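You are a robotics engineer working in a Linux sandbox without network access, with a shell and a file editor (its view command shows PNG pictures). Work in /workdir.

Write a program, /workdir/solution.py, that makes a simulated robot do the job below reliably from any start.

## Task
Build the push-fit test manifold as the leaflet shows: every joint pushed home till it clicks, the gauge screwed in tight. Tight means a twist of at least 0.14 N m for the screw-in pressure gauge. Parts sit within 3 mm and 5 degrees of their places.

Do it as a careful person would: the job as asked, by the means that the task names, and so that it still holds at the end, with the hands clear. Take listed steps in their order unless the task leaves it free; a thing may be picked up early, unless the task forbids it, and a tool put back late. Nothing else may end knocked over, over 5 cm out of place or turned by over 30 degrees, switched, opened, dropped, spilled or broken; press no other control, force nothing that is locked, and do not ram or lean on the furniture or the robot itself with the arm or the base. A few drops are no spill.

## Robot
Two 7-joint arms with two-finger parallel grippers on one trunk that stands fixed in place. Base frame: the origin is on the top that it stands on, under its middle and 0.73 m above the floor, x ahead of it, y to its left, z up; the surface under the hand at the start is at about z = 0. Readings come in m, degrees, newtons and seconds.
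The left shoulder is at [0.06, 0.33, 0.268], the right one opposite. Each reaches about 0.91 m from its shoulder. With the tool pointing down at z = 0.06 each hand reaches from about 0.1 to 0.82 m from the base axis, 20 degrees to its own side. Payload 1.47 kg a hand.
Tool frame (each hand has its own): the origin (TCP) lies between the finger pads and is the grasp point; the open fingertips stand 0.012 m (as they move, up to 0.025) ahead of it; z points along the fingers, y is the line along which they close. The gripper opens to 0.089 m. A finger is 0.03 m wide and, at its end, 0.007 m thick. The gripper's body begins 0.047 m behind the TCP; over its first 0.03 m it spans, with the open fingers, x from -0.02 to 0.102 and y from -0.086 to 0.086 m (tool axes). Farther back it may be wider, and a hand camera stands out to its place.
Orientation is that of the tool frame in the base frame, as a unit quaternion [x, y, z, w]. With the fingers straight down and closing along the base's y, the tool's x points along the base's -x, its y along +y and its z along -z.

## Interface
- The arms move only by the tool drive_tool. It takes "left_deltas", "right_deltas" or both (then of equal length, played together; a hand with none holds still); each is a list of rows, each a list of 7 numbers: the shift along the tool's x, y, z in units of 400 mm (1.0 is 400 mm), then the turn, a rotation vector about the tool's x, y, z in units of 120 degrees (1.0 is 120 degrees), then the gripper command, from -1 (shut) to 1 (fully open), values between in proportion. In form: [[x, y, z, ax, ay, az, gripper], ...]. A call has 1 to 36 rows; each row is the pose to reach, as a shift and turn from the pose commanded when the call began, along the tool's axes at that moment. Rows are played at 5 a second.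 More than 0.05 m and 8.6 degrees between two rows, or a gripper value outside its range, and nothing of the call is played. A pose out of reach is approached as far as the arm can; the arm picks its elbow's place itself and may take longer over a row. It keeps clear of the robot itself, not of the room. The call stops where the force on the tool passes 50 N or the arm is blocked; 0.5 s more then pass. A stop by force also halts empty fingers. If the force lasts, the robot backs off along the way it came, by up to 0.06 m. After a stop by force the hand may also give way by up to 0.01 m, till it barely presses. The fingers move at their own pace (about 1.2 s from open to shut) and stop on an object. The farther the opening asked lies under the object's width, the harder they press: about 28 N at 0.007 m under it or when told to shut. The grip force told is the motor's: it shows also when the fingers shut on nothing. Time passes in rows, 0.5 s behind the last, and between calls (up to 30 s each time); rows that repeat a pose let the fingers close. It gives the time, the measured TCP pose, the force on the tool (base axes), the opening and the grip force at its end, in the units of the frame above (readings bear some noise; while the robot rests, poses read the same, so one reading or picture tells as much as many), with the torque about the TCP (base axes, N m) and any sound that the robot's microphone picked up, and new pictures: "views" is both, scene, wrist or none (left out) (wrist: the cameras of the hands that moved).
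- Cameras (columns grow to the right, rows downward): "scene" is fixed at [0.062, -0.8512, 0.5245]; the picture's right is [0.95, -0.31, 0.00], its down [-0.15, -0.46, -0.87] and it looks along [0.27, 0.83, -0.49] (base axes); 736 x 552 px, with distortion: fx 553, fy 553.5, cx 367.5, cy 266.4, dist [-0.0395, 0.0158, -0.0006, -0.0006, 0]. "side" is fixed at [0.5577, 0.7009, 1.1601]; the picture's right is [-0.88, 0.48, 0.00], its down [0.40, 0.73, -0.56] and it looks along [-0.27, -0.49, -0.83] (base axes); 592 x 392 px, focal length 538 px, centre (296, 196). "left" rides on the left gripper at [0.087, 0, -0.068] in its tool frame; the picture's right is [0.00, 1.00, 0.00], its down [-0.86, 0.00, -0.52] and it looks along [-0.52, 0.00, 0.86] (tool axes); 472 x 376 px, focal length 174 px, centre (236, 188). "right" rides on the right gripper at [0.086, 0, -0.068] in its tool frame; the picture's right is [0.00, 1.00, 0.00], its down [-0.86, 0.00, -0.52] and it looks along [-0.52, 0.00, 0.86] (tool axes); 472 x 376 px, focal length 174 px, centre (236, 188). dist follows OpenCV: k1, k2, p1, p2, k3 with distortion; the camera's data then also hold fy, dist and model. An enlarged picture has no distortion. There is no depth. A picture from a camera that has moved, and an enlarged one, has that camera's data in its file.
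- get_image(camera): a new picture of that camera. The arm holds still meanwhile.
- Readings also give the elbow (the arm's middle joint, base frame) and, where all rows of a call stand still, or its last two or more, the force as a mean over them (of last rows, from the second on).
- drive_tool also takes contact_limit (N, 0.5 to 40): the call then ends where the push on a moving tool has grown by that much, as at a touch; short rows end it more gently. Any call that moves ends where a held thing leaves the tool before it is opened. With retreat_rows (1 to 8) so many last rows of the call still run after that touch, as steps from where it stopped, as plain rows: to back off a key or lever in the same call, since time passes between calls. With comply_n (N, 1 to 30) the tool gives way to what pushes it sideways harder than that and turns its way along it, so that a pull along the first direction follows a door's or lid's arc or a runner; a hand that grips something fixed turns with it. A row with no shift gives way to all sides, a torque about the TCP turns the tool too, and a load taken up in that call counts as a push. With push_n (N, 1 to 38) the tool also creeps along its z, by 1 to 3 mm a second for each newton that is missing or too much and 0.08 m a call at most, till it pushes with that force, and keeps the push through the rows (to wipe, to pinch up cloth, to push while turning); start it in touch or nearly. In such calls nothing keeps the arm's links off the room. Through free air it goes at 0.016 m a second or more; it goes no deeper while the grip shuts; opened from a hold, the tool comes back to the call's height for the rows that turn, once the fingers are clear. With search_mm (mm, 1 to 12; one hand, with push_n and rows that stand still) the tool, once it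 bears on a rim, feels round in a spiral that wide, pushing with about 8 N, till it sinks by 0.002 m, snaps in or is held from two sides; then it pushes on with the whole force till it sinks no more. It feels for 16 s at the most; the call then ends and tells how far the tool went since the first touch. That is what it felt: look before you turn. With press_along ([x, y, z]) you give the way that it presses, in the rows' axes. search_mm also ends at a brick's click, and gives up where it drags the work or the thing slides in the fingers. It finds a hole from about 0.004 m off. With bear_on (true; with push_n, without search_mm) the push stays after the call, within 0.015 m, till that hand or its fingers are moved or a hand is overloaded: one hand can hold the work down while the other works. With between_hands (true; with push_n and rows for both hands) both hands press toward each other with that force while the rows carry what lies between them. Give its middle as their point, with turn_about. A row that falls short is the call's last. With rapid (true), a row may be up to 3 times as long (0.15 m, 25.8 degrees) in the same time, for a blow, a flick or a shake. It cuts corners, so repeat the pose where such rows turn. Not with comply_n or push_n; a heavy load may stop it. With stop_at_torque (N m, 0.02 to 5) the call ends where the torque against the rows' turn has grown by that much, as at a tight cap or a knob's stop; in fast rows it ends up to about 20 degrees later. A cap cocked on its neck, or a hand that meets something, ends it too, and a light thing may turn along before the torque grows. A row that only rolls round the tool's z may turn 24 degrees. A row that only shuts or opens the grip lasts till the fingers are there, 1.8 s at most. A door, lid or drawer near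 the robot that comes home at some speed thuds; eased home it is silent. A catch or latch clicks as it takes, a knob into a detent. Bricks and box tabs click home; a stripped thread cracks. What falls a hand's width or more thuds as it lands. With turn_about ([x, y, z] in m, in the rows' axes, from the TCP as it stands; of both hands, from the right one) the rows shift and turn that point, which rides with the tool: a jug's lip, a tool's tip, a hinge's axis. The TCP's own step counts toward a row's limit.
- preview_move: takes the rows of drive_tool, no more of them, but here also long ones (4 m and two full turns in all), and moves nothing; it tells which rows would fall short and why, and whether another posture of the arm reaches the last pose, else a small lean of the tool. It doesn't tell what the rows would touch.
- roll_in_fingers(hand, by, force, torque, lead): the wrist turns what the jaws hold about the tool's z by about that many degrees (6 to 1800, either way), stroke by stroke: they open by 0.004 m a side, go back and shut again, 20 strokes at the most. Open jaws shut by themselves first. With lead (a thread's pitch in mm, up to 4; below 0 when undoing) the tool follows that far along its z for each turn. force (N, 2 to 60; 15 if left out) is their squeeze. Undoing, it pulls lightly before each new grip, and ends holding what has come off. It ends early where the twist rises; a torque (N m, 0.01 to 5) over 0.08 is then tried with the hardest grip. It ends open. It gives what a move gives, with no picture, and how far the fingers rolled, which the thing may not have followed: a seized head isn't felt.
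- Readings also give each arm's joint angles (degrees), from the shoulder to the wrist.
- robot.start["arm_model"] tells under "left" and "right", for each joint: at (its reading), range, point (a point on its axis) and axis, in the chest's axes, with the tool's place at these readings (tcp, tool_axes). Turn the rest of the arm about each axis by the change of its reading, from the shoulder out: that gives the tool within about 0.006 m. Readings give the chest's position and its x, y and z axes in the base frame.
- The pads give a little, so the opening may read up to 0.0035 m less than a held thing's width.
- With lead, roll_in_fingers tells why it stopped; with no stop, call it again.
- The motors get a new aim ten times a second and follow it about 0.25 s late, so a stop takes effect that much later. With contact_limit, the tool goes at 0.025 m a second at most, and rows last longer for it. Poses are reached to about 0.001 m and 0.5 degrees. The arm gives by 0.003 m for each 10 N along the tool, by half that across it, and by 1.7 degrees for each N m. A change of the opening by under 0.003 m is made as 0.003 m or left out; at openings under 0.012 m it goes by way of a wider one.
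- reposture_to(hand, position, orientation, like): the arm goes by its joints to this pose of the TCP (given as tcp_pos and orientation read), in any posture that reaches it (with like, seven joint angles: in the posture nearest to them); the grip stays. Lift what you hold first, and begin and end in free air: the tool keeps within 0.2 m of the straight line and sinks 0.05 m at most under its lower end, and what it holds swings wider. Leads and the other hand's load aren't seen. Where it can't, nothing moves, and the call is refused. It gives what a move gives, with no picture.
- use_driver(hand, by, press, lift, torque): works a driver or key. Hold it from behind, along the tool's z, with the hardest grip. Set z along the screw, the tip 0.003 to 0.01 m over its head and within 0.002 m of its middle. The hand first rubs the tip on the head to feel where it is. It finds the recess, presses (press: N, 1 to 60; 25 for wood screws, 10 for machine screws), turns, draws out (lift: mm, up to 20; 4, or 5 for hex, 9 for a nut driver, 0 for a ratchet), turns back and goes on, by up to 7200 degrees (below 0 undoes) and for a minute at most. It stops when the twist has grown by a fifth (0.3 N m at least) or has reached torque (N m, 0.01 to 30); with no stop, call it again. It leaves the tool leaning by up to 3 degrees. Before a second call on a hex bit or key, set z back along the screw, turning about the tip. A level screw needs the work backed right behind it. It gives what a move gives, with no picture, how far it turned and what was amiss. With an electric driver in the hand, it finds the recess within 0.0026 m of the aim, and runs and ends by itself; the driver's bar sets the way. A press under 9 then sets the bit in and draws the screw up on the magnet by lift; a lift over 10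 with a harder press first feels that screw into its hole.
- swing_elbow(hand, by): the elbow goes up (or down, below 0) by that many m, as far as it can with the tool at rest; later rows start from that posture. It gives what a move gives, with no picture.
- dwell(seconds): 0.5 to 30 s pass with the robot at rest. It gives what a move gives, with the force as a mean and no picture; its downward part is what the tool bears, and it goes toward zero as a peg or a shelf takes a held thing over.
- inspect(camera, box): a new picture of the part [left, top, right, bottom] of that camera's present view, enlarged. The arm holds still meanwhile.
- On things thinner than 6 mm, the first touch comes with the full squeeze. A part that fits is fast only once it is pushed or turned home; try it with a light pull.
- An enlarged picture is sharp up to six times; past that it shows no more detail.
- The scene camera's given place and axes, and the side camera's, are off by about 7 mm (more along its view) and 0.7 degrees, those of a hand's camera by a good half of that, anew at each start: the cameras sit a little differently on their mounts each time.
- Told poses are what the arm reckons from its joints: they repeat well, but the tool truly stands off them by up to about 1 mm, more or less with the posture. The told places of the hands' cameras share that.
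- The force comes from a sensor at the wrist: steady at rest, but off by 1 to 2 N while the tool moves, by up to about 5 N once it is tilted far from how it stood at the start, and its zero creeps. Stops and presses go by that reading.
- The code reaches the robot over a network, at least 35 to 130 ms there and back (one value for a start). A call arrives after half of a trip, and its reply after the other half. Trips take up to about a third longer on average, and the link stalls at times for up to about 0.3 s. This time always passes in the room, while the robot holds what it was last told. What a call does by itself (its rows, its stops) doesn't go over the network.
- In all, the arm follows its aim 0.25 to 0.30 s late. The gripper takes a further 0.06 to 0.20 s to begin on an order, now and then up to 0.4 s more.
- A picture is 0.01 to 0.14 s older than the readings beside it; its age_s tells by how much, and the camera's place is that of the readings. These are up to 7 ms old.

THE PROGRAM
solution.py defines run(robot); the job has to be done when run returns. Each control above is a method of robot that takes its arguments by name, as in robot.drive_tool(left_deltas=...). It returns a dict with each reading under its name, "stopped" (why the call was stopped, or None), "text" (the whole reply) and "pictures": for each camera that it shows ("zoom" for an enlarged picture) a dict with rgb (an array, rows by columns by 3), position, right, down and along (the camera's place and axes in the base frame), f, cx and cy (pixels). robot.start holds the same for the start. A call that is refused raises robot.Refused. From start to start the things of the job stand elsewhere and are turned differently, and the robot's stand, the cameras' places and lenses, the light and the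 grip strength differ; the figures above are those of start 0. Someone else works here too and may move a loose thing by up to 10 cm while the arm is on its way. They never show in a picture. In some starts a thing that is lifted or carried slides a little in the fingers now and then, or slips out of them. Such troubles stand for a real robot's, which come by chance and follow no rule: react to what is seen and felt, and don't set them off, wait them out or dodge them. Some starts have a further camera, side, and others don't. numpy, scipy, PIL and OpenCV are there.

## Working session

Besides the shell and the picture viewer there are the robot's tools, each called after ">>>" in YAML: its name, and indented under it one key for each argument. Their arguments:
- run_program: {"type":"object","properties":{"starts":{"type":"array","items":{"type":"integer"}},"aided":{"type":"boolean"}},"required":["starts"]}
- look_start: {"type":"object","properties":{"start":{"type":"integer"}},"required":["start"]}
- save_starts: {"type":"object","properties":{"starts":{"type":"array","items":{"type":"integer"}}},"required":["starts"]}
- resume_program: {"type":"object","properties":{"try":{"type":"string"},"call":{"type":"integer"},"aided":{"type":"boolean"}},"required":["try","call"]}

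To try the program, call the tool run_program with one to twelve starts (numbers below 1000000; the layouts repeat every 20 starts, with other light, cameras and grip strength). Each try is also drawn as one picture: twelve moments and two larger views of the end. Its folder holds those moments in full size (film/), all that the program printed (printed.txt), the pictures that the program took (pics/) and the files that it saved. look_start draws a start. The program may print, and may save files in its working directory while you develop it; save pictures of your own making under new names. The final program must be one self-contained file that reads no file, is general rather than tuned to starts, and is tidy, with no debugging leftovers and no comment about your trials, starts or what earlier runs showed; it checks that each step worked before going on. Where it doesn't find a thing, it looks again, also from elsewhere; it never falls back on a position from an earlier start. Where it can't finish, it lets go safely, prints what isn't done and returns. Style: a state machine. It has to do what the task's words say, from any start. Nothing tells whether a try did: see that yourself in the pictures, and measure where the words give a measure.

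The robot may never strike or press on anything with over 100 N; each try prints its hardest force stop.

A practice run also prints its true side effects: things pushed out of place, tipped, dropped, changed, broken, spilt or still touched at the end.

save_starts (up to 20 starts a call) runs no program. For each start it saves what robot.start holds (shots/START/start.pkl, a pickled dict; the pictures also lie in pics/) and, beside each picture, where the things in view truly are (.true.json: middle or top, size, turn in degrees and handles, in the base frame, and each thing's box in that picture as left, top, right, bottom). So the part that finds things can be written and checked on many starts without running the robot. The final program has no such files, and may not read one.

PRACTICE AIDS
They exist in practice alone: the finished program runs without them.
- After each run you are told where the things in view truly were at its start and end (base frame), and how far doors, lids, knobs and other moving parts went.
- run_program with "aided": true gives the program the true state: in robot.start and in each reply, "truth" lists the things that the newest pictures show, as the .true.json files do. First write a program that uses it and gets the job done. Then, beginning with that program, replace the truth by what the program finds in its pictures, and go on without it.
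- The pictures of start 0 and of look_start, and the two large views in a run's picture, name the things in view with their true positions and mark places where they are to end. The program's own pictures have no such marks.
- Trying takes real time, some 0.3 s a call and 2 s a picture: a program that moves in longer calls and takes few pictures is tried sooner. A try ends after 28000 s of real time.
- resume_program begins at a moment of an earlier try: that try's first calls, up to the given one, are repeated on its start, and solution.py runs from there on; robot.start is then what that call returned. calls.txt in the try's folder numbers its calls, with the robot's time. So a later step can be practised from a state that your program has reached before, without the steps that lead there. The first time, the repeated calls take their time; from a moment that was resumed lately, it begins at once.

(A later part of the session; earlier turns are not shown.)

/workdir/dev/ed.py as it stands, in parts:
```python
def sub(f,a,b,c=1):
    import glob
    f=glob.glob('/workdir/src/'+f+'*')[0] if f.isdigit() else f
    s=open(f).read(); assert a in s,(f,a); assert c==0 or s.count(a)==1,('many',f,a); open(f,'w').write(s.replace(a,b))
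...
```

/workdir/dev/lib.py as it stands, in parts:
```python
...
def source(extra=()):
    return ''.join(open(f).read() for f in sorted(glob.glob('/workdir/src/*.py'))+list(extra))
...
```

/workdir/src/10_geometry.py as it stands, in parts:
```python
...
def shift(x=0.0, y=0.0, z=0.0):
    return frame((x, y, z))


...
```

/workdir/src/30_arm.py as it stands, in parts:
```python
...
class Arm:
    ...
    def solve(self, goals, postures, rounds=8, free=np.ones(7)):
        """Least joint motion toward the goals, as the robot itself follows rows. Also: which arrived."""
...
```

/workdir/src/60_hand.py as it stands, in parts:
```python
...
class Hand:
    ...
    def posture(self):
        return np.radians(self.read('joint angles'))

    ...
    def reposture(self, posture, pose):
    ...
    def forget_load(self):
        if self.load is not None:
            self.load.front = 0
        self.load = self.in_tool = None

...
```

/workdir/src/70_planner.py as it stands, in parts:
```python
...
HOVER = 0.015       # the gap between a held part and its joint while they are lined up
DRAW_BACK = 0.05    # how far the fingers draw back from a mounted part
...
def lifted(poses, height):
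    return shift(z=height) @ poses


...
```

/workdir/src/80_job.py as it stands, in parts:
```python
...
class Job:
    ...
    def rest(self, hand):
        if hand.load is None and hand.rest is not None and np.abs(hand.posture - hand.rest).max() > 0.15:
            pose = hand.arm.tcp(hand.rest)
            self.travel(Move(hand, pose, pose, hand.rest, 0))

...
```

```bash
cd /workdir && cat src/40_vision.py
```

```text
# ---------------------------------------------------------------------------
# Seeing: colours, painting the shapes into a picture, matching and fitting
# ---------------------------------------------------------------------------

# Each colour's shades: mean and spread of (log red/green, log blue/green, log brightness) after white balance.
SHADES = (('table',  (-0.18, 0.20, 4.50), (0.045, 0.045, 0.45)),
          ('white',  (0.00, 0.00, 5.10), (0.035, 0.035, 0.35)),
          ('grey',   (-0.03, 0.045, 4.60), (0.025, 0.025, 0.30)),
          ('black',  (0.00, 0.01, 3.50), (0.06, 0.06, 0.42)),
          ('wood',   (0.24, -0.37, 4.65), (0.04, 0.06, 0.32)),
          ('copper', (0.47, -0.28, 4.40), (0.09, 0.09, 0.40)),
          ('copper', (0.62, -0.60, 4.15), (0.12, 0.22, 0.30)),
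          ('copper', (0.26, -0.15, 5.10), (0.10, 0.07, 0.25)),
          ('brass',  (0.17, -0.52, 4.30), (0.05, 0.09, 0.40)),
          ('brass',  (0.10, -0.40, 5.10), (0.04, 0.12, 0.25)),
          ('red',    (1.02, -0.03, 4.20), (0.17, 0.08, 0.35)),
          ('green',  (-0.53, -0.50, 4.10), (0.15, 0.14, 0.40)),
          ('blue',   (-0.34, 0.53, 4.30), (0.09, 0.09, 0.40)),
          ('blue',   (-0.08, 0.38, 4.10), (0.10, 0.09, 0.30)),
          ('yellow', (0.16, -1.20, 4.60), (0.05, 0.28, 0.40)),
          ('bore',   (0.90, -0.08, 2.70), (0.30, 0.14, 0.35)),
          ('bore',   (0.35, -0.42, 3.25), (0.08, 0.10, 0.40)))
NAMES = list(dict.fromkeys(name for name, _, _ in SHADES)) + ['chrome', 'hidden']
AKIN = {'table': {'black': 0.7, 'grey': 0.7}, 'white': {'grey': 0.7}, 'grey': {'white': 0.5, 'black': 0.5},
        'black': {'grey': 0.3, 'bore': 0.7}, 'wood': {'brass': 0.6, 'copper': 0.3, 'bore': 0.5},
        'copper': {'wood': 0.25, 'red': 0.3, 'white': 0.2}, 'brass': {'yellow': 0.7, 'wood': 0.6},
        'yellow': {'brass': 0.5}, 'blue': {'table': 0.15}, 'bore': {'black': 0.9, 'copper': 0.4, 'red': 0.6},
        'chrome': {'white': 0.9, 'grey': 0.9, 'black': 0.9, 'table': 0.4, 'wood': 0.4}}


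def tones(rgb):
    """(log red/green, log blue/green, log brightness) of each pixel."""
    red, green, blue = cv2.split(np.log(np.asarray(rgb, np.float32) + 8))
    return cv2.merge([red - green, blue - green, (red + green + blue) / 3])


@dataclass
class Lens:
    """What has been learned about one camera."""
    correction: np.ndarray = field(default_factory=lambda: np.eye(4))
    white: np.ndarray = field(default_factory=lambda: np.zeros(3, np.float32))
    table: np.ndarray = field(default_factory=lambda: np.array(SHADES[0][1]))

    def balance(self, rgb, pixels):
        """From the pixels of a wide picture that show the bench: white is its pale things, the table the rest."""
        seen = tones(cv2.blur(rgb, (3, 3)))
        middle = seen.shape[1] // 2
        housing = np.median(seen[-30:-4, middle - 45:middle + 45], axis=(0, 1))
        bench = seen[pixels[:, 1], pixels[:, 0]]
        tinted = bench[np.linalg.norm(bench[:, :2] - housing[:2], axis=1) > 0.12]
        trials = tinted[::1 + len(tinted) // 200]
        alike = np.linalg.norm(tinted[:, :2] - trials[:, None, :2], axis=-1) < 0.07
        table = np.median(tinted[alike[alike.sum(1).argmax()]], 0)
        pale = bench[(np.linalg.norm(bench[:, :2] - housing[:2], axis=1) < 0.12) & (bench[:, 2] > table[2] + 0.35)]
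        self.white[:2] = (np.median(pale, 0) if len(pale) > 200 else housing)[:2]
        self.table[:2] = (table - self.white)[:2]


class View:
    """A picture with its camera. Pixel coordinates count from the first pixel's middle."""

    def __init__(self, tone, told, lens, focal, centre, scenery=(), swivel=np.eye(4)):
        self.tone, self.told, self.lens, self.swivel = tone, told, lens, swivel
        self.focal, self.centre, self.scenery = focal, np.asarray(centre, float), list(scenery)
        self._shares = None

    @classmethod
    def of(cls, picture, lens, scenery=()):
        told = frame(picture['position'], np.transpose([picture[axis] for axis in ('right', 'down', 'along')]))
        return cls(tones(picture['rgb']) - lens.white, told, lens, picture['f'],
                   (picture['cx'] - 0.5, picture['cy'] - 0.5), scenery)

    @property
    def pose(self):
        return self.told @ self.lens.correction @ self.swivel

    @property
    def size(self):
        return np.array(self.tone.shape[1::-1])

    def project(self, points):
        local = carry(inverse(self.pose), points)
        return self.centre + self.focal * local[..., :2] / np.maximum(local[..., 2:], 1e-3)

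    def shows(self, point, border=0):
        pixel = self.project(point)
        return bool(((pixel >= border) & (pixel < self.size - border)).all())

    def at_height(self, pixel, height):
        """Where the pixel's ray meets the level plane."""
        pose = self.pose
        ray = pose[:3, :3] @ np.r_[(pixel - self.centre) / self.focal, 1]
        return pose[:3, 3] + ray * (height - pose[2, 3]) / min(ray[2], -0.05)

    def grain(self, point):
        """Metres per pixel at the point."""
        return carry(inverse(self.pose), point)[2] / self.focal

    def facing(self, point, half, grain):
        """The part of this view round a point, as a camera turned toward it would show it."""
        toward = carry(inverse(self.told @ self.lens.correction), point)
        right = unit(np.cross((0, 1, 0), toward))
        swivel = frame(axes=np.transpose([right, np.cross(unit(toward), right), unit(toward)]))
        focal, middle = np.linalg.norm(toward) / grain, int(half / grain)
        inner = np.array([[self.focal, 0, self.centre[0]], [0, self.focal, self.centre[1]], [0, 0, 1]])
        outer = np.array([[focal, 0, middle], [0, focal, middle], [0, 0, 1]])
        warp = inner @ (inverse(self.swivel) @ swivel)[:3, :3] @ np.linalg.inv(outer)
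        blur = max(1, int(round(grain / self.grain(point))))
        tone = cv2.warpPerspective(cv2.blur(self.tone, (blur | 1, blur | 1)), warp, (2 * middle + 1,) * 2,
                                   flags=cv2.INTER_LINEAR | cv2.WARP_INVERSE_MAP, borderValue=(0, 0, -9))
        return View(tone, self.told, self.lens, focal, (middle, middle), self.scenery, swivel)

    def valid(self):
        return self.tone[..., 2] > 1.5

    def shares(self):
        """For each of NAMES, how well each pixel passes for that colour, from 0 to 1."""
        if self._shares is None:
            smooth = cv2.GaussianBlur(self.tone, (0, 0), 0.7)
            odds = dict.fromkeys(NAMES, 0)
            for name, mean, spread in SHADES:
                apart = (smooth - np.float32(self.lens.table if name == 'table' else mean)) / np.float32(spread)
                odds[name] += (1 + (apart * apart).sum(-1) / 6) ** -4.5 / float(np.prod(spread)) ** 0.7
            total = sum(odds.values()) + 0.02
            self._shares = np.array([
                (odds[name] + sum(share * odds[other] for other, share in AKIN.get(name, {}).items())) / total
                for name in NAMES], np.float32)
        return self._shares


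def paint(view, bodies):
    """Paints the bodies from far to near. Gives each pixel's index into the strokes (-1: none), and the
    strokes as (body, piece, the outline's corners in the body's frame, the same in pixels)."""
    camera, strokes = inverse(view.pose), []
    for body in bodies:
        to_camera = camera @ body.pose
        for piece in body.pieces:
            corners = np.maximum(piece.corners, (-1, -1, body.sunk)) if body.sunk else piece.corners
            local = carry(to_camera, corners)
            ahead = local[:, 2] > 0.01
            if not ahead.any():
                continue
            distance = np.linalg.norm(local.mean(0))
            if not ahead.all():
                front, back = local[ahead, None], local[None, ~ahead]
                cuts = front + (back - front) * (front[..., 2:] - 0.01) / (front[..., 2:] - back[..., 2:])
                local = np.vstack([local[ahead], cuts.reshape(-1, 3)])
                corners = carry(inverse(to_camera), local)
            pixels = view.centre + view.focal * local[:, :2] / local[:, 2:]
            if (pixels.max(0) < 0).any() or (pixels.min(0) > view.size).any():
                continue
            hull = cv2.convexHull(pixels.astype(np.float32), returnPoints=False)[:, 0]
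            strokes.append(((body.front, piece.layer, -distance), (body, piece, corners[hull], pixels[hull])))
    strokes = [stroke for _, stroke in sorted(strokes, key=lambda entry: entry[0])]
    canvas = np.full(view.tone.shape[:2], -1, np.int16)
    for index, (_, _, _, pixels) in enumerate(strokes):
        cv2.fillConvexPoly(canvas, np.round(np.clip(pixels, -3e4, 3e4) * 8).astype(np.int32), index, shift=3)
    return canvas, strokes


def colour_numbers(strokes):
    """Each stroke's place in NAMES; the last entry stands for the bare table."""
    return np.array([NAMES.index(piece.colour) for _, piece, _, _ in strokes] + [0])


def unexplained(view, known, slack):
    """How far each pixel differs from what the known bodies, give or take the slack in pixels, would show.
    Also: which pixels can be seen at all."""
    canvas, strokes = paint(view, list(known) + view.scenery)
    expected, shares = colour_numbers(strokes)[canvas], view.shares()
    disc = cv2.getStructuringElement(cv2.MORPH_ELLIPSE, (2 * max(1, int(round(slack))) + 1,) * 2)
    explained = np.zeros(canvas.shape, np.float32)
    for number in np.unique(expected):
        nearby = cv2.dilate((expected == number).astype(np.uint8), disc)
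        explained += nearby * (1 if NAMES[number] == 'hidden' else shares[number])
    covered = np.array([body.front > 0 for body, _, _, _ in strokes] + [False])[canvas]
    visible = view.valid() & ~covered & (expected != NAMES.index('hidden'))
    return np.clip(1 - explained, 0, 1) * visible, visible


def blobs(view, colour, known, least_area, height):
    """Places at the given height where a patch of the colour shows that the known bodies do not explain."""
    middle = view.at_height(view.size / 2, height)
    strange, _ = unexplained(view, known, 0.003 / view.grain(middle))
    mask = (strange * view.shares()[NAMES.index(colour)] > 0.4).astype(np.uint8)
    mask = cv2.morphologyEx(mask, cv2.MORPH_OPEN, np.ones((3, 3), np.uint8))
    _, _, stats, centres = cv2.connectedComponentsWithStats(mask)
    found = []
    for area, centre in zip(stats[1:, cv2.CC_STAT_AREA], centres[1:]):
        place = view.at_height(centre, height)
        if area * view.grain(place) ** 2 > least_area:
            found.append((area * view.grain(place) ** 2, place))
    return [place for _, place in sorted(found, key=lambda entry: -entry[0])]


def match(view, body, guesses, known, window, grain):
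    """Slides each guessed pose of the body over the view by up to the window.
    Gives (score, pose) for each guess, best first; a score of 1 is a perfect likeness."""
    corners = np.vstack([piece.corners for piece in body.pieces if piece.colour != 'hidden'])
    local_middle = (corners.min(0) + corners.max(0)) / 2
    middles = np.array([carry(guess, local_middle) for guess in guesses])
    half = np.linalg.norm(corners - local_middle, axis=1).max() + np.ptp(middles, axis=0).max() + 5 * grain
    wide = view.facing(middles.mean(0), half + window, grain)
    steps = int(window / grain)
    inner = wide.tone[steps:wide.size[1] - steps, steps:wide.size[0] - steps]
    narrow = View(inner, wide.told, wide.lens, wide.focal, wide.centre - steps, swivel=wide.swivel)
    strange, visible = unexplained(wide, known, max(1.0, 0.002 / grain))
    shares = wide.shares()
    own = sorted({NAMES.index(piece.colour) for piece in body.pieces} - {NAMES.index('hidden')})
    gains = {number: (shares[number] * (1.2 + 0.8 * strange) - 1) * visible for number in own}
    alike = sum(shares[number] for number in own if NAMES[number] not in ('black', 'chrome', 'bore'))
    overflow = -np.clip(alike, 0.4, 1) * strange
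    results = []
    for guess, middle in zip(guesses, middles):
        canvas, strokes = paint(narrow, [Body(body.name, body.pieces, [], pose=guess, sunk=body.sunk)])
        painted = np.where(canvas >= 0, colour_numbers(strokes)[canvas], -1)
        shown = ((painted >= 0) & (painted != NAMES.index('hidden'))).astype(np.uint8)
        rim = cv2.dilate(shown, np.ones((9, 9), np.uint8)) * (1 - cv2.dilate((canvas >= 0).astype(np.uint8), None))
        total, weights = 1.5 * likeness(overflow, rim), 0
        scores = 0
        for number in own:
            area = painted == number
            if area.any():
                weights += np.sqrt(area.sum())
                scores = scores + np.sqrt(area.sum()) * likeness(gains[number], area)
        total = total + scores / max(weights, 1)
        row, column = np.unravel_index(total.argmax(), total.shape)
        moved = wide.at_height(wide.project(middle) + (column - steps, row - steps), middle[2]) - middle
        results.append((float(total.max()), shift(*moved) @ guess))
    return sorted(results, key=lambda result: -result[0])


def likeness(gain, area):
    """The mean gain under the area, for each way of laying the area on it."""
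    return cv2.matchTemplate(np.float32(gain), np.float32(area), cv2.TM_CCORR) / max(area.sum(), 1)


class Outline:
    """Points on a body's visible edges in one view, and the edges that the picture has across each."""

    def __init__(self, view, body, others, reach):
        self.view, self.body = view, body
        canvas, strokes = paint(view, [body] + [other for other in others if other is not body] + view.scenery)
        numbers = colour_numbers(strokes)
        points, normals, owners = [np.zeros((0, 3))], [np.zeros((0, 2))], [np.zeros(0, int)]
        for index, (owner, piece, corners, pixels) in enumerate(strokes):
            if owner is not body or piece.colour == 'hidden' or len(pixels) < 3:
                continue
            sides = np.roll(pixels, -1, 0) - pixels
            lengths = np.linalg.norm(sides, axis=1)
            ends = np.cumsum(lengths)
            along = np.arange(1.0, ends[-1], max(3.0, ends[-1] / 250))
            side = np.searchsorted(ends, along)
            share = (1 - (ends[side] - along) / lengths[side])[:, None]
            points.append(corners[side] + share * (np.roll(corners, -1, 0) - corners)[side])
            normals.append(unit(sides[side]) @ [[0, -1], [1, 0]])
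            owners.append(np.full(len(side), index))
        points, normals, owners = np.vstack(points), np.vstack(normals), np.concatenate(owners)
        pixels = view.project(carry(body.pose, points))
        inside = ((pixels > 4) & (pixels < view.size - 5)).all(1)
        points, normals, owners, pixels = points[inside], normals[inside], owners[inside], pixels[inside]
        within, beyond = (canvas[tuple(np.round(pixels + offset * normals).astype(int).T[::-1])] for offset in (-1.3, 2.2))
        same_body = np.array([owner is body for owner, _, _, _ in strokes] + [False])[beyond]
        keep = (within == owners) & (beyond < owners) & ~(same_body & (numbers[beyond] == numbers[owners]))
        keep &= view.valid()[tuple(np.round(pixels).astype(int).T[::-1])]
        self.points, self.normals, self.pixels, self.start = points[keep], normals[keep], pixels[keep], body.pose
        self.outer, self.swell = ~same_body[keep], 0.0      # blur and shading make a body look thicker or thinner
        self.coaxial = np.array([piece.coaxial for _, piece, _, _ in strokes], bool)[owners[keep], None]
        self.grain = view.grain(carry(body.pose, self.points).mean(0)) if keep.any() else 1.0
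        self.offsets, self.evidence = self.edges(numbers[owners[keep]], numbers[beyond[keep]], reach)

    def edges(self, colours, backgrounds, reach):
        """Along each normal: where the picture changes, and how much that looks like the change expected."""
        reach = int(reach / self.grain) + 4
        steps = np.arange(-reach - 3, reach + 4, dtype=np.float32)
        if not len(colours):
            return np.zeros((0, 1)), np.zeros((0, 1))
        lines = self.pixels[:, None] + steps[:, None] * self.normals[:, None]
        across = self.normals[:, None] @ [[0, 1], [-1, 0]]

        def sample(image, rows=slice(None)):
            return sum(cv2.remap(image, np.float32(lines[rows] + side * across[rows]), None, cv2.INTER_LINEAR,
                                 borderMode=cv2.BORDER_REPLICATE) for side in (-1.2, 0, 1.2)) / 3

        tone = sample(self.view.tone)
        level = np.exp(tone[..., 2:] - 4.6)
        values = np.concatenate([1.5 * tone[..., :2] * level, level], -1)
        change = np.linalg.norm(values[:, 2:] - values[:, :-2], axis=-1) / 2
        before, here, after = change[:, 1:-3], change[:, 2:-2], change[:, 3:-1]
        peak = (here > before) & (here >= after) & (tone[:, 3:-3, 2] > 1.5)
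        offsets = steps[3:-3] + np.where(peak, 0.5 * (after - before) / np.maximum(2 * here - before - after, 1e-6), 0)
        own, behind = np.zeros((2,) + tone.shape[:2])
        for share, numbers in ((own, colours), (behind, backgrounds)):
            for number in np.unique(numbers):
                share[numbers == number] = sample(self.view.shares()[number], numbers == number)
        ending = own[:, 1:-5] * (1 - own[:, 5:-1]) * (0.4 + 0.6 * behind[:, 5:-1])
        return offsets, peak * here ** 2 / (here ** 2 + 0.03 ** 2) * (0.15 + 0.85 * ending)

    def travel(self):
        """How far each point has gone along its normal, in pixels, since the outline was taken."""
        pose = self.body.pose
        unrolled = pose @ turn('z', -bearing(self.start[:3, :2].T @ pose[:3, 0]))
        points = np.where(self.coaxial, carry(unrolled, self.points), carry(pose, self.points))
        return ((self.view.project(points) - self.pixels) * self.normals).sum(1) + self.outer * self.swell / self.grain

    def pull(self, width):
        """For each point the way to the edges within about the width, in metres, and how sure that is."""
        apart = (self.offsets - self.travel()[:, None]) * self.grain
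        weights = self.evidence * np.exp(-0.5 * (apart / max(width, 0.7 * self.grain)) ** 2)
        total = weights.sum(1)
        return (weights * apart).sum(1) / np.maximum(total, 1e-9), total / (total + 0.12)


class Unknown:
    """A pose to be fitted: it may shift (mm) and turn (degrees) by about the given amounts in the anchor's axes."""

    def __init__(self, owner, attribute, shifts, turns, anchor=np.eye(4)):
        self.owner, self.attribute, self.anchor = owner, attribute, anchor
        self.base = inverse(anchor) @ getattr(owner, attribute)
        self.spread = np.r_[np.broadcast_to(shifts, 3) * MM, np.radians(np.broadcast_to(turns, 3))]

    def put(self, amounts):
        setattr(self.owner, self.attribute, self.anchor @ nudge(amounts * self.spread) @ self.base)


def fit(pairs, unknowns, others, widths):
    """Moves the unknowns till the bodies' edges lie on those in the views; pairs are (view, body).
    The widths (mm) narrow the search step by step. Gives each pair's share of edge points that found an edge."""
    amounts = np.zeros(6 * len(unknowns) + len(pairs))

    def travel(values):
        for unknown, row in zip(unknowns, values[len(pairs):].reshape(-1, 6)):
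            unknown.put(row)
        for outline, value in zip(outlines, values):
            outline.swell = value * max(0.1 * MM, 0.5 * outline.grain)
        return np.concatenate([outline.travel() * outline.grain for outline in outlines])

    for width in np.multiply(widths, MM):
        outlines = [Outline(view, body, others, 2.5 * width) for view, body in pairs]
        slopes = np.array([travel(amounts + 0.01 * probe) for probe in np.eye(len(amounts))])
        slopes = (slopes - travel(amounts)) / 0.01
        # Neighbouring edge points err alike, so each outline counts as a few dozen measurements.
        trust = np.concatenate([np.full(len(outline.points), 30 / max(len(outline.points), 60)
                                        / max(0.25 * width, 0.6 * outline.grain, 0.15 * MM) ** 2)
                                for outline in outlines])
        for _ in range(6):
            ways, sure = (np.concatenate(parts) for parts in zip(*(outline.pull(width) for outline in outlines)))
            weighted = slopes * (sure * trust)
            amounts = amounts + np.linalg.solve(weighted @ slopes.T + np.eye(len(amounts)), weighted @ ways - amounts)
            travel(amounts)
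    return [float(outline.pull(0.35 * MM)[1].sum() / max(len(outline.points), 20)) for outline in outlines]
```

```bash
cd /workdir && cat src/50_bench.py; for f in dev/build.py dev/hooks.py dev/x_run.py dev/x_find.py dev/t13.py dev/fake.py dev/lib.py dev/ed.py dev/fm.py dev/seatlog.py dev/lg.sh; do echo "#### $f"; cat $f; done
```

```text
# ---------------------------------------------------------------------------
# The bench: where everything is believed to be, and finding it in pictures
# ---------------------------------------------------------------------------

SEARCH_ORDER = ('red pipe', 'green pipe', 'blue pipe', 'gauge', 'shut-off valve', 'relief valve', 'yellow pipe',
                'gauge fitting', 'stop end')
LIKELY = 0.2        # the least match score that counts as a sighting


def is_pipe(part):
    return part.name.endswith('pipe')


def cue_colour(part):
    return part.name.split()[0] if is_pipe(part) else 'white'


class Bench:
    def __init__(self):
        self.parts, self.fixtures = make_parts(), make_fixtures()
        self.extent = np.array([[-0.1, -0.6], [0.65, 0.6]])     # the table's corners, till it has been seen
        self.surveyed, self.mounted, self.last_seen = False, [], {}

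    def known(self, *without):
        bodies = list(self.fixtures.values()) + list(self.parts.values())
        return [body for body in bodies if body.pose is not None and body not in without]

    def solids(self, *without):
        (_, right), (back, left) = self.extent / MM
        wide, tall = (-2000, 2000), (-100, 2000)
        room = [box(wide, wide, (-100, 0)), box((back, 2000), wide, tall), box((-2000, -330), wide, tall),
                box(wide, (left + 50, 2000), tall), box(wide, (-2000, right - 50), tall)]
        if not self.surveyed:
            room = [box(wide, wide, (-100, 140)), box((380, 2000), (-450, 450), (0, 265)), box((650, 2000), wide, tall)]
        return room + MAST + [solid for body in self.known(*without) for solid in body.placed_solids()]

    def on_table(self, place, border=0.0):
        return bool(((place[:2] > self.extent[0] + border) & (place[:2] < self.extent[1] - border)).all())

    def over(self, name, place, border=0.0):
        """Whether the place lies over the fixture's base, widened by the border."""
        fixture = self.fixtures[name]
        if fixture.pose is None:
            return False
        base = fixture.placed_solids()[0]
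        return bool((np.abs(carry(inverse(base.pose), place))[:2] < base.half[:2] + border).all())

    def floor(self, place):
        """The height of what a thing at this place rests on."""
        for name in ('board', 'rack', 'manifold'):
            if self.over(name, place):
                base = self.fixtures[name].solids[0]
                return base.pose[2, 3] + base.half[2]
        return 0.0

    def find_table(self, views):
        places = []
        for view in views:
            coarse = (view.shares()[0][::6, ::6] > 0.8).astype(np.uint8)
            coarse &= view.tone[::6, ::6, 1] - view.tone[::6, ::6, 0] > 0.6 * (view.lens.table[1] - view.lens.table[0])
            _, labels, stats, _ = cv2.connectedComponentsWithStats(cv2.erode(coarse, np.ones((3, 3), np.uint8)))
            large = 1 + np.flatnonzero(stats[1:, cv2.CC_STAT_AREA] > 0.03 * coarse.sum())
            places += [view.at_height(6.0 * pixel[::-1], 0)[:2] for pixel in np.argwhere(np.isin(labels, large))[::5]]
        self.extent = np.percentile(places, (0.05, 99.95), axis=0) + [[-0.015], [0.015]]

    def find_fixture(self, name, views):
        """Searches the views for the fixture and fits it. Says whether it was found."""
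        body, sightings = self.fixtures[name], []
        known = self.known(body)
        for view in views:
            if name == 'leaflet':
                places = [(x, y, 0) for x in (0.38, 0.5, 0.62) for y in (-0.24, -0.12, 0, 0.12, 0.24)]
                headings, window, grain = range(-24, 25, 6), 0.07, 0.005
            else:
                cue, area, height = ('red', 6e-5, 0.05) if name == 'manifold' else ('wood', 3e-3, 0.01)
                places = [place for place in blobs(view, cue, known, area, height) if self.on_table(place)][:5]
                headings, window, grain = range(0, 180 if name == 'rack' else 360, 5), 0.045, 0.004
            for x, y, _ in places:
                guesses = [shift(x, y) @ turn('z', heading) for heading in headings]
                sightings.append(match(view, body, guesses, known, window, grain)[0] + (view,))
        if not sightings:
            return False
        score, pose, view = max(sightings, key=lambda sighting: sighting[0])
        guesses = [pose @ turn('z', half + heading) for heading in range(-4, 5)
                   for half in ((0, 180) if name == 'board' else (0,))]
        score, pose = match(view, body, guesses, known, 0.015, 0.002)[0]
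        if score < LIKELY:
            return False
        body.pose = pose
        fit([(view, body)], [Unknown(body, 'pose', (8, 8, 0), (0, 0, 3), pose)], known, (5, 2.5, 1.2))
        return True

    def stances(self, part, place, fallen):
        """The ways the part may rest with its middle at the place; one that has fallen may rest any way."""
        floor, back = self.floor(place), shift(z=-part.length / 2)
        levered = part.name == 'shut-off valve'
        standing = shift(place[0], place[1], floor + part.length / 2)
        lying = shift(place[0], place[1], floor + part.radius)
        stands = part.name in ('gauge', 'stop end')
        poses = []
        if stands or fallen:
            poses += [standing @ turn('z', heading) @ turn('x', flip) @ back for flip in ((0, 180) if fallen else (0,))
                      for heading in (range(0, 360, 20) if levered else (0,))]
        if fallen or not stands:
            poses += [lying @ turn('z', heading) @ turn('y', 90) @ turn('z', roll) @ back
                      for heading in range(0, 180 if part.name == 'yellow pipe' else 360, 10)
                      for roll in ((-90, 90, 180) if levered and fallen else (-90, 90) if levered else (0,))]
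        return poses

    def staged_stances(self, part, place):
        """The ways to set the part down on purpose."""
        poses = [shift(place[0], place[1])] if part.name in ('gauge', 'stop end', 'gauge fitting') else []
        return poses + [shift(place[0], place[1], part.radius) @ turn('z', heading) @ turn('y', 90)
                        @ shift(z=-part.length / 2) for heading in range(0, 360, 30)]

    def likeness(self, part, view, guesses, window, grain):
        """(score, pose) of the best guess for the part. One that stands in the rack is partly hidden by it."""
        top = self.floor(guesses[0][:3, 3])
        part.sunk = max(0, top - guesses[0][2, 3]) if abs(guesses[0][2, 2]) > 0.9 else 0
        return match(view, part, guesses, self.known(part), window, grain)[0]

    def sightings(self, part, view, fallen):
        """(score, pose, view) for each place in the view that may show the part."""
        rack, found = self.fixtures['rack'], []
        if is_pipe(part):
            for hole in RACK_HOLES:
                pose = shift(*(rack.pose @ spot(*hole, RACK_FLOOR))[:3, 3])
                if view.shows(pose[:3, 3]):
                    found.append(self.likeness(part, view, [pose], 0.004, 0.0007) + (view,))
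            if not fallen and part.name != 'yellow pipe':
                return found
        places = blobs(view, cue_colour(part), self.known(part), 4e-5 if is_pipe(part) else 1.5e-4, 0.02)
        for place in [place for place in places if self.on_table(place)][:8]:
            window = 0.03 if part.length < 0.08 else 0.05
            found.append(self.likeness(part, view, self.stances(part, place, fallen), window, 0.0012) + (view,))
        return found

    def find_part(self, part, views, fallen=False):
        """Searches the views for the loose part and fits it. Says whether it was found."""
        found = [sighting for view in views for sighting in self.sightings(part, view, fallen)]
        fitted = []
        for score, pose, view in sorted(found, key=lambda sighting: -sighting[0])[:4]:
            if score > LIKELY:
                _, part.pose = self.likeness(part, view, [pose], 0.002, 0.0007)
                support = self.settle(part, view)
                fitted += [(score + support, part.pose, part.sunk)] * (support > 0.25)
        _, part.pose, part.sunk = max(fitted, key=lambda entry: entry[0], default=(0, None, 0))
        return part.pose is not None

    def confirm(self, part, view):
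        """Looks for the part close to where it is believed to be, and fits it anew. Says whether it is there."""
        guesses = [part.pose] + (self.stances(part, part.middle(), True) if part.sunk < 0.01 else [])
        fitted = []
        for bonus, (score, pose) in ((0.05, self.likeness(part, view, guesses[:1], 0.006, 0.0007)),
                                     (0.00, self.likeness(part, view, guesses, 0.014, 0.0009))):
            _, part.pose = self.likeness(part, view, [pose], 0.002, 0.0007)
            support = self.settle(part, view)
            score = self.likeness(part, view, [part.pose], 0.001, 0.0007)[0]
            fitted += [(score + support + bonus, part.pose, part.sunk)] * (support > 0.4 and score + support > 0.35)
        if fitted:
            _, part.pose, part.sunk = max(fitted, key=lambda entry: entry[0])
        else:
            self.lose(part)
        return bool(fitted)

    def lose(self, part):
        self.last_seen[part.name], part.pose = part.middle(), None

    def loose(self):
        return [self.parts[name] for name in SEARCH_ORDER if name not in self.mounted]

    def missing(self):
        return [part for part in self.loose() if part.pose is None]

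    def settle(self, part, view):
        """Fits a resting part to the view. Gives the share of its outline that the picture bears out."""
        middle, axis = part.middle(), part.pose[:3, 2]
        uneven = any(self.over(name, middle, part.length / 2) for name in ('board', 'rack', 'manifold'))
        if abs(axis[2]) > 0.7:
            unknown = Unknown(part, 'pose', (4, 4, 0.3), (0.2, 0.2, 15), shift(*middle))
        else:
            unknown = Unknown(part, 'pose', (4, 4, 3 if uneven else 0.8), (20, 6 if uneven else 4, 8),
                              shift(*middle) @ turn('z', bearing(axis)))
        return fit([(view, part)], [unknown], self.known(), (2, 1, 0.5, 0.3))[0]
#### dev/build.py
import sys,glob,zlib,base64; sys.path.insert(0,'/workdir/dev')
import lib
# build.py [dbg] [rundir:snapname] [extra files]
a=sys.argv[1:]; extra=[]; tail=''
if a and a[0]=='dbg':
    extra=['/workdir/dev/hooks.py','/workdir/dev/x_run.py']; a=a[1:]; snap=None
    if a and ':' in a[0]:
        d,c=a[0].split(':'); f=sorted(glob.glob(f'/workdir/runs/{d}/snap{c}*.pkl'))[0]; print(f); snap=base64.b64encode(zlib.compress(open(f,'rb').read())).decode(); a=a[1:]
    tail=f'\nSNAP={snap!r}\n'
open('/workdir/solution.py','w').write(lib.source(extra+a)+tail)
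#### dev/hooks.py

import pickle,time,traceback
np.set_printoptions(precision=4,suppress=True,linewidth=220)
class Recorder:
    def __init__(s,robot):
        s.robot=robot; s.Refused=robot.Refused; s.start=robot.start; s.f=open('log.pkl','wb'); pickle.dump(('start',{},dict(robot.start)),s.f); s.t=robot.start['clock']; s.n=0
        s.txt=open('log.txt','w')
    def note(s,*a): print(*a,file=s.txt); s.txt.flush()
    def __getattr__(s,name):
        def call(**kw):
            s.n+=1
            try: r=getattr(s.robot,name)(**kw)
            except s.Refused as e:
                pickle.dump((name,kw,str(e)),s.f); s.note(name,'REFUSED',e); raise
            pickle.dump((name,kw,dict(r)),s.f); s.f.flush()
            h=kw.get('hand') or kw.get('camera') or ('left' if 'left_deltas' in kw else 'right')
            extra=[l[:260] for l in r['text'].split('\n') if not l.startswith(('left_','right_','left j','right j','chest','clock'))]
            opts={k:v for k,v in kw.items() if k not in('left_deltas','right_deltas','hand','camera','position','orientation','like')}
            if name in('inspect','get_image') : pass
            else: s.note(s.n,name[:5],h[0],len(kw.get(h+'_deltas',())),opts or '','t',r['clock'],np.round(np.array(r[h+'_tcp_pos'])*1000,1),'F',np.array(r[h+'_contact_force']),'T',np.array(r[h+'_wrist_torque']),'w',r[h+'_width'],r[h+'_finger_force'],np.round(r[h+'_joint angles']).astype(int) if name[:3]=='rep' else '',r['stopped'] or '',extra or '')
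            return r
        return call
#### dev/x_run.py

def _rgb(view):
    t=view.tone; g=t[...,2]-(t[...,0]+t[...,1])/3
    return np.clip(np.exp(np.dstack([g+t[...,0],g,g+t[...,1]]))-8,0,255).astype(np.uint8)
def run(robot):
    import os,sys
    rec=Recorder(robot); snap=SNAP and pickle.loads(zlib.decompress(base64.b64decode(SNAP)))
    if snap:
        rec.n=snap['n']; rec.start=dict(snap['reading']); rec.start.update({k:v for k,v in robot.start.items() if k!='pictures'}); rec.start['pictures']={s:dict(f=f,cx=c[0],cy=c[1],rgb=np.zeros((376,472,3))) for s,(f,c) in snap['cams'].items()}
    job=Job(rec); G=globals(); fit0=fit; cnt=[0]; os.makedirs('fits',exist_ok=True); state=['']
    def fit1(pairs,unknowns,others,widths):
        before=[b.pose for _,b in pairs]; r=fit0(pairs,unknowns,others,widths)
        if state[0] in('survey','calibrate'): return r
        cnt[0]+=1; ims={}
        for (v,b),s,p0 in zip(pairs,r,before):
            if v.tone.shape[0]>400: continue
            im=ims.setdefault(id(v),_rgb(v)); o=Outline(v,b,list(others),.001)
            if len(o.points):
                for p,u in zip(o.pixels,o.pull(.00035)[1]): im[int(round(p[1])),int(round(p[0]))]=(0,255,0) if u>.5 else (255,0,255)
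            if b.front==2: rec.note('   in_tool',np.round(job.hand.in_tool[:3,3]*1000,1),np.round(job.hand.in_tool[:3,2],3))
            rec.note('   fit',cnt[0],b.name,'support %.2f'%s,'moved',np.round((b.pose-p0)[:3,3]*1000,1),np.round(rotation_vector(b.pose@inverse(p0)),1),'at',np.round(b.pose[:3,3]*1000,1),'lean %.1f'%lean(b.pose))
        if state[0] in('align','carry','check','exp'):
            pickle.dump(([(v.tone.astype(np.float16),v.told,v.lens.correction,v.lens.table,v.focal,v.centre,[(x.name,[(p.corners.astype(np.float32),p.colour) for p in x.pieces],x.pose,x.front) for x in v.scenery],b.name,b.pose,b.front,b.sunk) for v,b in pairs]),open(f'fit{cnt[0]:03d}.pkl','wb'))
        for k,im in enumerate(ims.values()):
            cv2.putText(im,f'{cnt[0]} {state[0]} '+' '.join('%.2f'%s for s in r),(3,12),0,.45,(255,255,0),1); cv2.imwrite(f'fit{cnt[0]:03d}{"abcdefgh"[k]}.jpg',im[:,:,::-1],[1,95])
        return r
    G['fit']=fit1
    def wrap(name):
        f=getattr(job,name)
        def g():
            state[0]=name; t=time.process_time(); mv=job.move
            rec.note('==',name,job.part and job.part.name,'call',rec.n,*(('pitch',mv.grasp.pitch,np.round(mv.grasp.pose[:3,3]*1000),'cost %.2f'%mv.cost,mv.hand.side) if name=='grip' else ()))
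            pickle.dump(take_snap(job,name,rec.n),open(f'snap{rec.n}_{name}.pkl','wb'))
            try: return f()
            except Setback as e: rec.note('!! setback',e); raise
        g.__name__=name; setattr(job,name,g)
    for name in 'survey calibrate search approach grip restage carry align seat push release press turn_lever screw check recover finish'.split():
        if hasattr(job,name): wrap(name)
    play0=Hand.play
    def play(h,poses,**o):
        r=play0(h,poses,**o)
        if h.load is not None and state[0] in('align','seat','push','release','exp') and hasattr(job,'seen'):
            rec.note('      end-mouth',np.round((h.load.pose[:3,3]-job.seen.mouth)*1000,1),'aimed',np.round(((poses[-1]@h.in_tool)[:3,3]-job.seen.mouth)*1000,1),'lean %.1f'%lean(h.load.pose))
        return r
    Hand.play=play
    if snap:
        put_snap(job,snap); job.survey=getattr(job,snap['state'])
        if 'experiment' in G: state[0]='exp'; job.survey=lambda: experiment(job,rec)
    try: job.run()
    finally:
        pickle.dump(dict(poses={x.name:x.pose for x in job.bench.known()},extent=job.bench.extent,lens=[(h.lens.correction,h.lens.white,h.lens.table) for h in job.hands]),open('poses.pkl','wb'))
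        print('clock',job.link.reading['clock'],'cpu',round(time.process_time()))

import zlib,base64
def _enc(job,v):
    if isinstance(v,Hand): return ('@hand',v.side)
    if isinstance(v,Body): return ('@body',v.name)
    if isinstance(v,(Joint,Grasp,Move)): return ('@obj',type(v).__name__,{k:_enc(job,x) for k,x in v.__dict__.items()})
    return v
def _dec(job,v):
    if isinstance(v,tuple) and len(v) and isinstance(v[0],str):
        if v[0]=='@hand': return job.hands[v[1]=='left']
        if v[0]=='@body': return (job.bench.parts|job.bench.fixtures)[v[1]]
        if v[0]=='@obj': return globals()[v[1]](**{k:_dec(job,x) for k,x in v[2].items()})
    return v
def take_snap(job,state,n):
    b=job.bench
    return dict(state=state,n=n,reading={k:v for k,v in job.link.reading.items() if k!='pictures'},cams={h.side:(h.focal,h.centre) for h in job.hands},clicks=job.link.clicks,
      job={k:_enc(job,v) for k,v in job.__dict__.items() if k not in('link','bench','hands','planner','overviews') and not callable(v)},
      bench={k:v for k,v in b.__dict__.items() if k not in('parts','fixtures')},bodies={k:(x.pose,x.sunk,x.front) for k,x in (b.parts|b.fixtures).items()},
      hands=[({k:_enc(job,v) for k,v in h.__dict__.items() if k not in('link','other','arm','lens')},dict(h.lens.__dict__)) for h in job.hands])
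def put_snap(job,s):
    b=job.bench; b.__dict__.update(s['bench']); job.link.clicks=s['clicks']
    for k,(p,su,fr) in s['bodies'].items(): x=(b.parts|b.fixtures)[k]; x.pose,x.sunk,x.front=p,su,fr
    job.__dict__.update({k:_dec(job,v) for k,v in s['job'].items()})
    for h,(d,l) in zip(job.hands,s['hands']): h.__dict__.update({k:_dec(job,v) for k,v in d.items()}); h.lens.__dict__.update(l)
#### dev/x_find.py

def run(robot):
    rec=Recorder(robot); job=Job(rec); b=job.bench
    def stop():
        pickle.dump(dict(poses={x.name:x.pose for x in b.known()},extent=b.extent),open('poses.pkl','wb')); print('missing',[p.name for p in b.missing()],'clock',job.link.reading['clock'])
    def close():
        for p in b.loose():
            if p.pose is None or p.sunk>.01: continue
            try:
                v=job.look_at(job.hands,p.middle(),p.length/2+.02,.22,pitches=(20,0)); ok=b.confirm(p,v)
                if not ok: print('lost',p.name)
            except Setback as e: print(p.name,e)
        return stop
    job.approach=close
    job.run()
#### dev/t13.py
from fake import *
store=pickle.load(open('dev/poses.pkl','rb'))
for n in map(int,sys.argv[1:]):
    job,T,M=setup(n); b=job.bench; pl=job.planner; rnd=np.random.default_rng(n)
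    for k,p in b.parts.items():
        if k in store.get(n,{}): p.pose=store[n][k]
        else:
            st=b.stances(p,np.array(T[TN[k]]['centre']),False); p.pose=st[rnd.integers(len(st))]
    print('start',n)
    for name,host in STEPS:
        job.next_step(); p,j=job.part,job.joint
        mv=pl.direct_pick(p,p.pose,j,job.hands)
        if mv:
            h=mv.hand; job.link.reading[h.side+'_width']=mv.grasp.width; job.take_first([mv]); p.pose=h.pose@inverse(mv.grasp.pose); h.take(p)
            mo=job.take_first(pl.mountings(h,p,mv.grasp.pose,mv.grasp.width,j)); t=time.time()
            sv=pl.side_views(h,job.host,j); t=time.time()-t; l=job.link.robot.legs
            if sv:
                w=job.take_first(sv); e=(w.goal@CAMERA_IN_TOOL)[:3,3]-j.mouth
                print('  %-15s'%name,h.side,'pitch',mv.grasp.pitch,'cam az',round(bearing((h.pose@CAMERA_IN_TOOL)[:3,3]-j.mouth)),'watch %.2f'%w.cost,len(sv),'az',round(bearing(e)),'dist %.2f'%np.linalg.norm(e),'elev',round(np.degrees(np.arcsin(unit(e)[2]))),'legs',job.link.robot.legs-l,'%.1fs'%t)
            else: print('  %-15s'%name,h.side,'pitch',mv.grasp.pitch,'NO WATCH')
            h.forget_load()
            if sv: job.rest(h.other)
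        p.pose=j.place(-j.depth,180.); b.mounted.append(name)
#### dev/fake.py
"""kinematic stand-in robot for planner checks"""
import sys,pickle,time,json,glob; sys.path.insert(0,'/workdir/dev')
from t_v2 import *
def setup(n,rnd=None):
    class R:
        Refused=KeyError; start=pickle.load(open(f'/workdir/shots/{n%20}/start.pkl','rb'))
        def reposture_to(s,hand,position,orientation,like):
            s.legs+=1; return {'text':'','stopped':None,hand+'_tcp_pos':position,hand+'_orientation':orientation,hand+'_joint angles':like}
        legs=0
    job=Job(R()); T=truth(n); b=job.bench
    M=np.array(T['red-taped copper pipe']['centre'][:2])-[.08,.335]
    for hand in sorted(job.hands,key=lambda h:abs(h.pose[1,3])): job.travel(job.resting_moves(hand,.29,(.29,))[0])
    b.fixtures['manifold'].pose=shift(*M); b.fixtures['board'].pose=shift(*M+[.045,-.325]); b.fixtures['rack'].pose=shift(*M+[.04,.305])
    l=T['leaflet']; b.fixtures['leaflet'].pose=shift(*l['centre'][:2])@turn('z',l['yaw']+90)@shift(-.097)
    b.extent=np.array([M+[-.335,-.655],M+[.44,.655]]); b.surveyed=True
    for hand in job.hands: hand.rest=job.resting_moves(hand,.22,(.52,.48,.44,.4))[0].posture
    return job,T,M
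if __name__=='__main__':
    for n in range(20):
        t=time.time(); job,T,M=setup(n); out=[job.link.robot.legs]
        for hand in job.hands:
            o=np.sign(hand.arm.shoulder[1])
            for yaw in (10,100,190):
                mv=job.planner.viewpoints(hand,np.r_[M,.046],.27,o*(yaw+np.array([0,-15,15,-30,30]))); l=job.link.robot.legs
                m=job.take_first(mv); out.append((round(float(m.cost),2),job.link.robot.legs-l))
        print(n,out,round(time.time()-t,1))
#### dev/lib.py
import glob,sys,types
def source(extra=()):
    return ''.join(open(f).read() for f in sorted(glob.glob('/workdir/src/*.py'))+list(extra))
def load():
    m=types.ModuleType('sol'); sys.modules['sol']=m
    for f in sorted(glob.glob('/workdir/src/*.py')): exec(compile(open(f).read(),f,'exec'),m.__dict__)
    return m
#### dev/ed.py
def sub(f,a,b,c=1):
    import glob
    f=glob.glob('/workdir/src/'+f+'*')[0] if f.isdigit() else f
    s=open(f).read(); assert a in s,(f,a); assert c==0 or s.count(a)==1,('many',f,a); open(f,'w').write(s.replace(a,b))
def between(f,a,b,new):
    import glob
    f=glob.glob('/workdir/src/'+f+'*')[0] if f.isdigit() else f
    s=open(f).read(); i=s.index(a); j=s.index(b,i+1) if b else len(s); open(f,'w').write(s[:i]+new+s[j:])
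#### dev/fm.py
import sys,glob,cv2,numpy as np; sys.path.insert(0,'/workdir/dev'); import viz
fs=[]
for a in sys.argv[2:]:
    d,r=a.split(':'); al=sorted(glob.glob(f'/workdir/runs/{d}/fit*.jpg'))
    for x in r.split(','):
        if x[0]=='-': fs+=al[int(x):]
        else:
            lo,hi=(x.split('-')+[x])[:2]; fs+=[f for f in al if int(lo)<=int(f[-8:-5])<=int(hi)]
viz.save('/workdir/view/a.png',[cv2.imread(f)[:,:,::-1] for f in fs],int(sys.argv[1]))
#### dev/seatlog.py
import sys,re
# condensed seat/push log
for d in sys.argv[1:]:
    L=open(f'/workdir/runs/{d}/log.txt').read().split('\n'); on=False; last=''
    for l in L:
        l=re.sub(r' +',' ',l).replace('[ ','[').replace(' ]',']')
        if l.startswith('=='):
            on=l.split()[1] in('seat','push','press')
            if on or l.split()[1]=='grip': print(l)
        elif on and 'drive' in l: last=l
        elif on and 'end-mouth' in l and 'contact' in last:
            print('  ',last.split()[0],l.replace(' end-mouth ',''),re.search(r"F \[.*?\]",last)[0],'STOP' if 'stopped' in last else '','SNAP' if 'snap' in last else '')
#### dev/lg.sh
#!/bin/bash
# usage: lg.sh rundir from [to]
sed -n "/$2/,/${3:-ZZZZ}/p" runs/$1/log.txt | sed 's/  */ /g; s/\[ /[/g; s/ \]/]/g' | cut -c1-${W:-230}
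```

```bash
cd /workdir && python - <<'E'
import sys; sys.path.insert(0,'dev')
from ed import *
sub('dev/x_find.py',",.22,pitches=(20,0))",",.22)")
sub('dev/t13.py',"            h.forget_load()\n","""            h.forget_load(); job.link.reading[h.side+'_width']=mv.grasp.width+.012
            g=lifted(h.pose,-HOVER-j.depth)@shift(z=-DRAW_BACK); q=h.arm.solve(g[None],h.posture[None])[0][0]; h.reposture(q,g)
""")
sub('dev/t13.py',"            if sv: job.rest(h.other)\n","")
E
cd /workdir && PYTHONPATH=dev timeout 550 python dev/t13.py 47 51 2>&1 | tail -30; cat dev/t_v2.py | head -20; cat dev/t11.py
```

```text
Traceback (most recent call last):
  File "/workdir/dev/t13.py", line 1, in <module>
    from fake import *
  File "/workdir/dev/fake.py", line 3, in <module>
    from t_v2 import *
  File "/workdir/dev/t_v2.py", line 2, in <module>
    import lib,viz; S=lib.load(); globals().update({k:v for k,v in S.__dict__.items() if k[:2]!='__'})
    ^^^^^^^^^^^^^^
  File "/workdir/dev/viz.py", line 1, in <module>
    import numpy as np,cv2
ModuleNotFoundError: No module named 'cv2'
import sys,pickle,time,json,glob; sys.path.insert(0,'/workdir/dev')
import lib,viz; S=lib.load(); globals().update({k:v for k,v in S.__dict__.items() if k[:2]!='__'})
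np.set_printoptions(precision=4,suppress=True,linewidth=200)
TN={'red pipe':'red-taped copper pipe','blue pipe':'blue-taped copper pipe','green pipe':'green-taped copper pipe','yellow pipe':'yellow-taped copper pipe','gauge fitting':'push-fit gauge fitting','gauge':'screw-in pressure gauge','relief valve':'push-fit relief valve','shut-off valve':'push-fit shut-off valve','stop end':'push-fit stop end','leaflet':'leaflet'}
def truth(n):
    t={}
    for f in glob.glob(f'/workdir/shots/{n%20}/pics/*.true.json'):
        for o in json.load(open(f))['things']: t[o['name']]=o
    return t
class Fake:
    Refused=KeyError
    def __init__(s,n):
        s.P={c['cam']:c for c in pickle.load(open(f'runs/009_start{n}/survey.pkl','rb'))}
        s.start=pickle.load(open(f'shots/{n%20}/start.pkl','rb')); s.start.update(s.P['left']['reading'])
    def get_image(s,camera): return dict(text='',pictures={camera:s.P[camera]})
    def inspect(s,camera,box): return dict(text='',pictures={'zoom':min(s.P[camera]['tiles'],key=lambda z:np.abs(np.subtract(z['box'],box)).sum())})
if __name__=='__main__':
  ims=[]
  for n in map(int,sys.argv[1:]):
    link=Link(Fake(n)); L,R=Hand(link,'left'),Hand(link,'right'); L.other,R.other=R,L
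from fake import *
store=pickle.load(open('dev/poses.pkl','rb'))
STEPS=(('red pipe','red'),('blue pipe','blue'),('green pipe','green'),('gauge fitting','red pipe'),('gauge','gauge fitting'),('relief valve','green pipe'),('shut-off valve','blue pipe'),('yellow pipe','shut-off valve'),('stop end','yellow pipe'))
for n in map(int,sys.argv[1:]):
    job,T,M=setup(n); b=job.bench; pl=job.planner; rnd=np.random.default_rng(n)
    for k,p in b.parts.items():
        if k in store.get(n,{}): p.pose=store[n][k]
        else:
            st=b.stances(p,np.array(T[TN[k]]['centre']),False); p.pose=st[rnd.integers(len(st))]
    print('start',n)
    for name,host in STEPS:
        p=b.parts[name]; mouth=b.parts[host].point(b.parts[host].length) if host in b.parts else carry(b.fixtures['manifold'].pose,np.array([0,TEES[host],72])*MM)
        j=Joint(mouth,.02 if name!='gauge' else .01,180.); t=time.time()
        mv=pl.direct_pick(p,p.pose,j,job.hands)
        if mv:
            mo=pl.mountings(mv.hand,p,mv.grasp.pose,mv.grasp.width,j); hd=bearing((mo[0].goal@inverse(mv.grasp.pose))[:3,0])
            print('  %-15s'%name,mv.hand.side,'cost %.2f'%mv.cost,'pitch',mv.grasp.pitch,'tcp',np.round(mv.grasp.pose[:3,3]*1000),'open',round(mv.opening*1000),'mount %.2f'%mo[0].cost,round(hd),'%.1fs'%(time.time()-t))
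        else:
            mv=pl.staging_pick(p,job.hands)
            st=mv and pl.useful_staging(mv.hand,p,inverse(p.pose)@mv.goal,mv.grasp.width,j)
            print('  %-15s'%name,'STAGE',mv and (mv.hand.side,round(mv.cost,2),mv.grasp.pitch),st and st.goal[:3,3],'%.1fs'%(time.time()-t))
        p.pose=j.place(-j.depth,180.)
```

```bash
cd /workdir && timeout 550 python dev/t13.py 47 51 2>&1 | tail -30; python - <<'E'
import sys; sys.path.insert(0,'dev'); import lib
open('solution.py','w').write(lib.source(['dev/hooks.py','dev/x_find.py']))
E
```

```text
start 47
  red pipe        right pitch 0 cam az 60 watch 1.75 264 az -12 dist 0.24 elev 22 legs 2 1.5s
  blue pipe       right pitch 0 cam az 30 watch 1.88 249 az -36 dist 0.24 elev 10 legs 2 1.3s
  green pipe      right pitch -15 cam az 30 watch 1.76 289 az 120 dist 0.33 elev 34 legs 1 1.3s
  gauge fitting   right pitch -60 cam az 105 watch 2.83 26 az 24 dist 0.24 elev 22 legs 1 0.8s
  gauge           right pitch 0 cam az 75 watch 1.47 281 az 0 dist 0.24 elev 10 legs 1 1.4s
  yellow pipe     left pitch -45 cam az -15 watch 1.08 188 az -108 dist 0.33 elev 34 legs 1 1.3s
  stop end        left pitch -15 cam az 0 watch 1.91 206 az -60 dist 0.24 elev 10 legs 1 1.4s
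start 51
  red pipe        right pitch -15 cam az 165 watch 1.14 288 az 60 dist 0.24 elev 10 legs 1 1.8s
  blue pipe       right pitch 0 cam az 60 watch 1.66 150 az -36 dist 0.24 elev 22 legs 2 1.5s
  green pipe      right pitch -15 cam az 60 watch 2.11 67 az -12 dist 0.33 elev 34 legs 2 1.5s
Traceback (most recent call last):
  File "/workdir/dev/t13.py", line 14, in <module>
    h=mv.hand; job.link.reading[h.side+'_width']=mv.grasp.width; job.take_first([mv]); p.pose=h.pose@inverse(mv.grasp.pose); h.take(p)
                                                                 ~~~~~~~~~~~~~~^^^^^^
  File "/workdir/src/80_job.py", line 59, in take_first
    self.rest(move.hand.other)
    ~~~~~~~~~^^^^^^^^^^^^^^^^^
  File "/workdir/src/80_job.py", line 79, in rest
    self.travel(Move(hand, pose, pose, hand.rest, 0))
    ~~~~~~~~~~~^^^^^^^^^^^^^^^^^^^^^^^^^^^^^^^^^^^^^^
  File "/workdir/src/80_job.py", line 54, in travel
    raise NoWay(f'no clear way for the {hand.side} arm')
sol.NoWay: no clear way for the right arm
```

>>> run_program:
  starts: [100,101,102,103,104,105,106,107,108,109]

```text
start 100: the simulator could not run this start; take another

start 101: the simulator could not run this start; take another

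start 102: the simulator could not run this start; take another

start 103: the simulator could not run this start; take another

start 104: the simulator could not run this start; take another

start 105: the simulator could not run this start; take another

start 106: the simulator could not run this start; take another

start 107: the simulator could not run this start; take another

start 108: the simulator could not run this start; take another

start 109: the simulator could not run this start; take another
```

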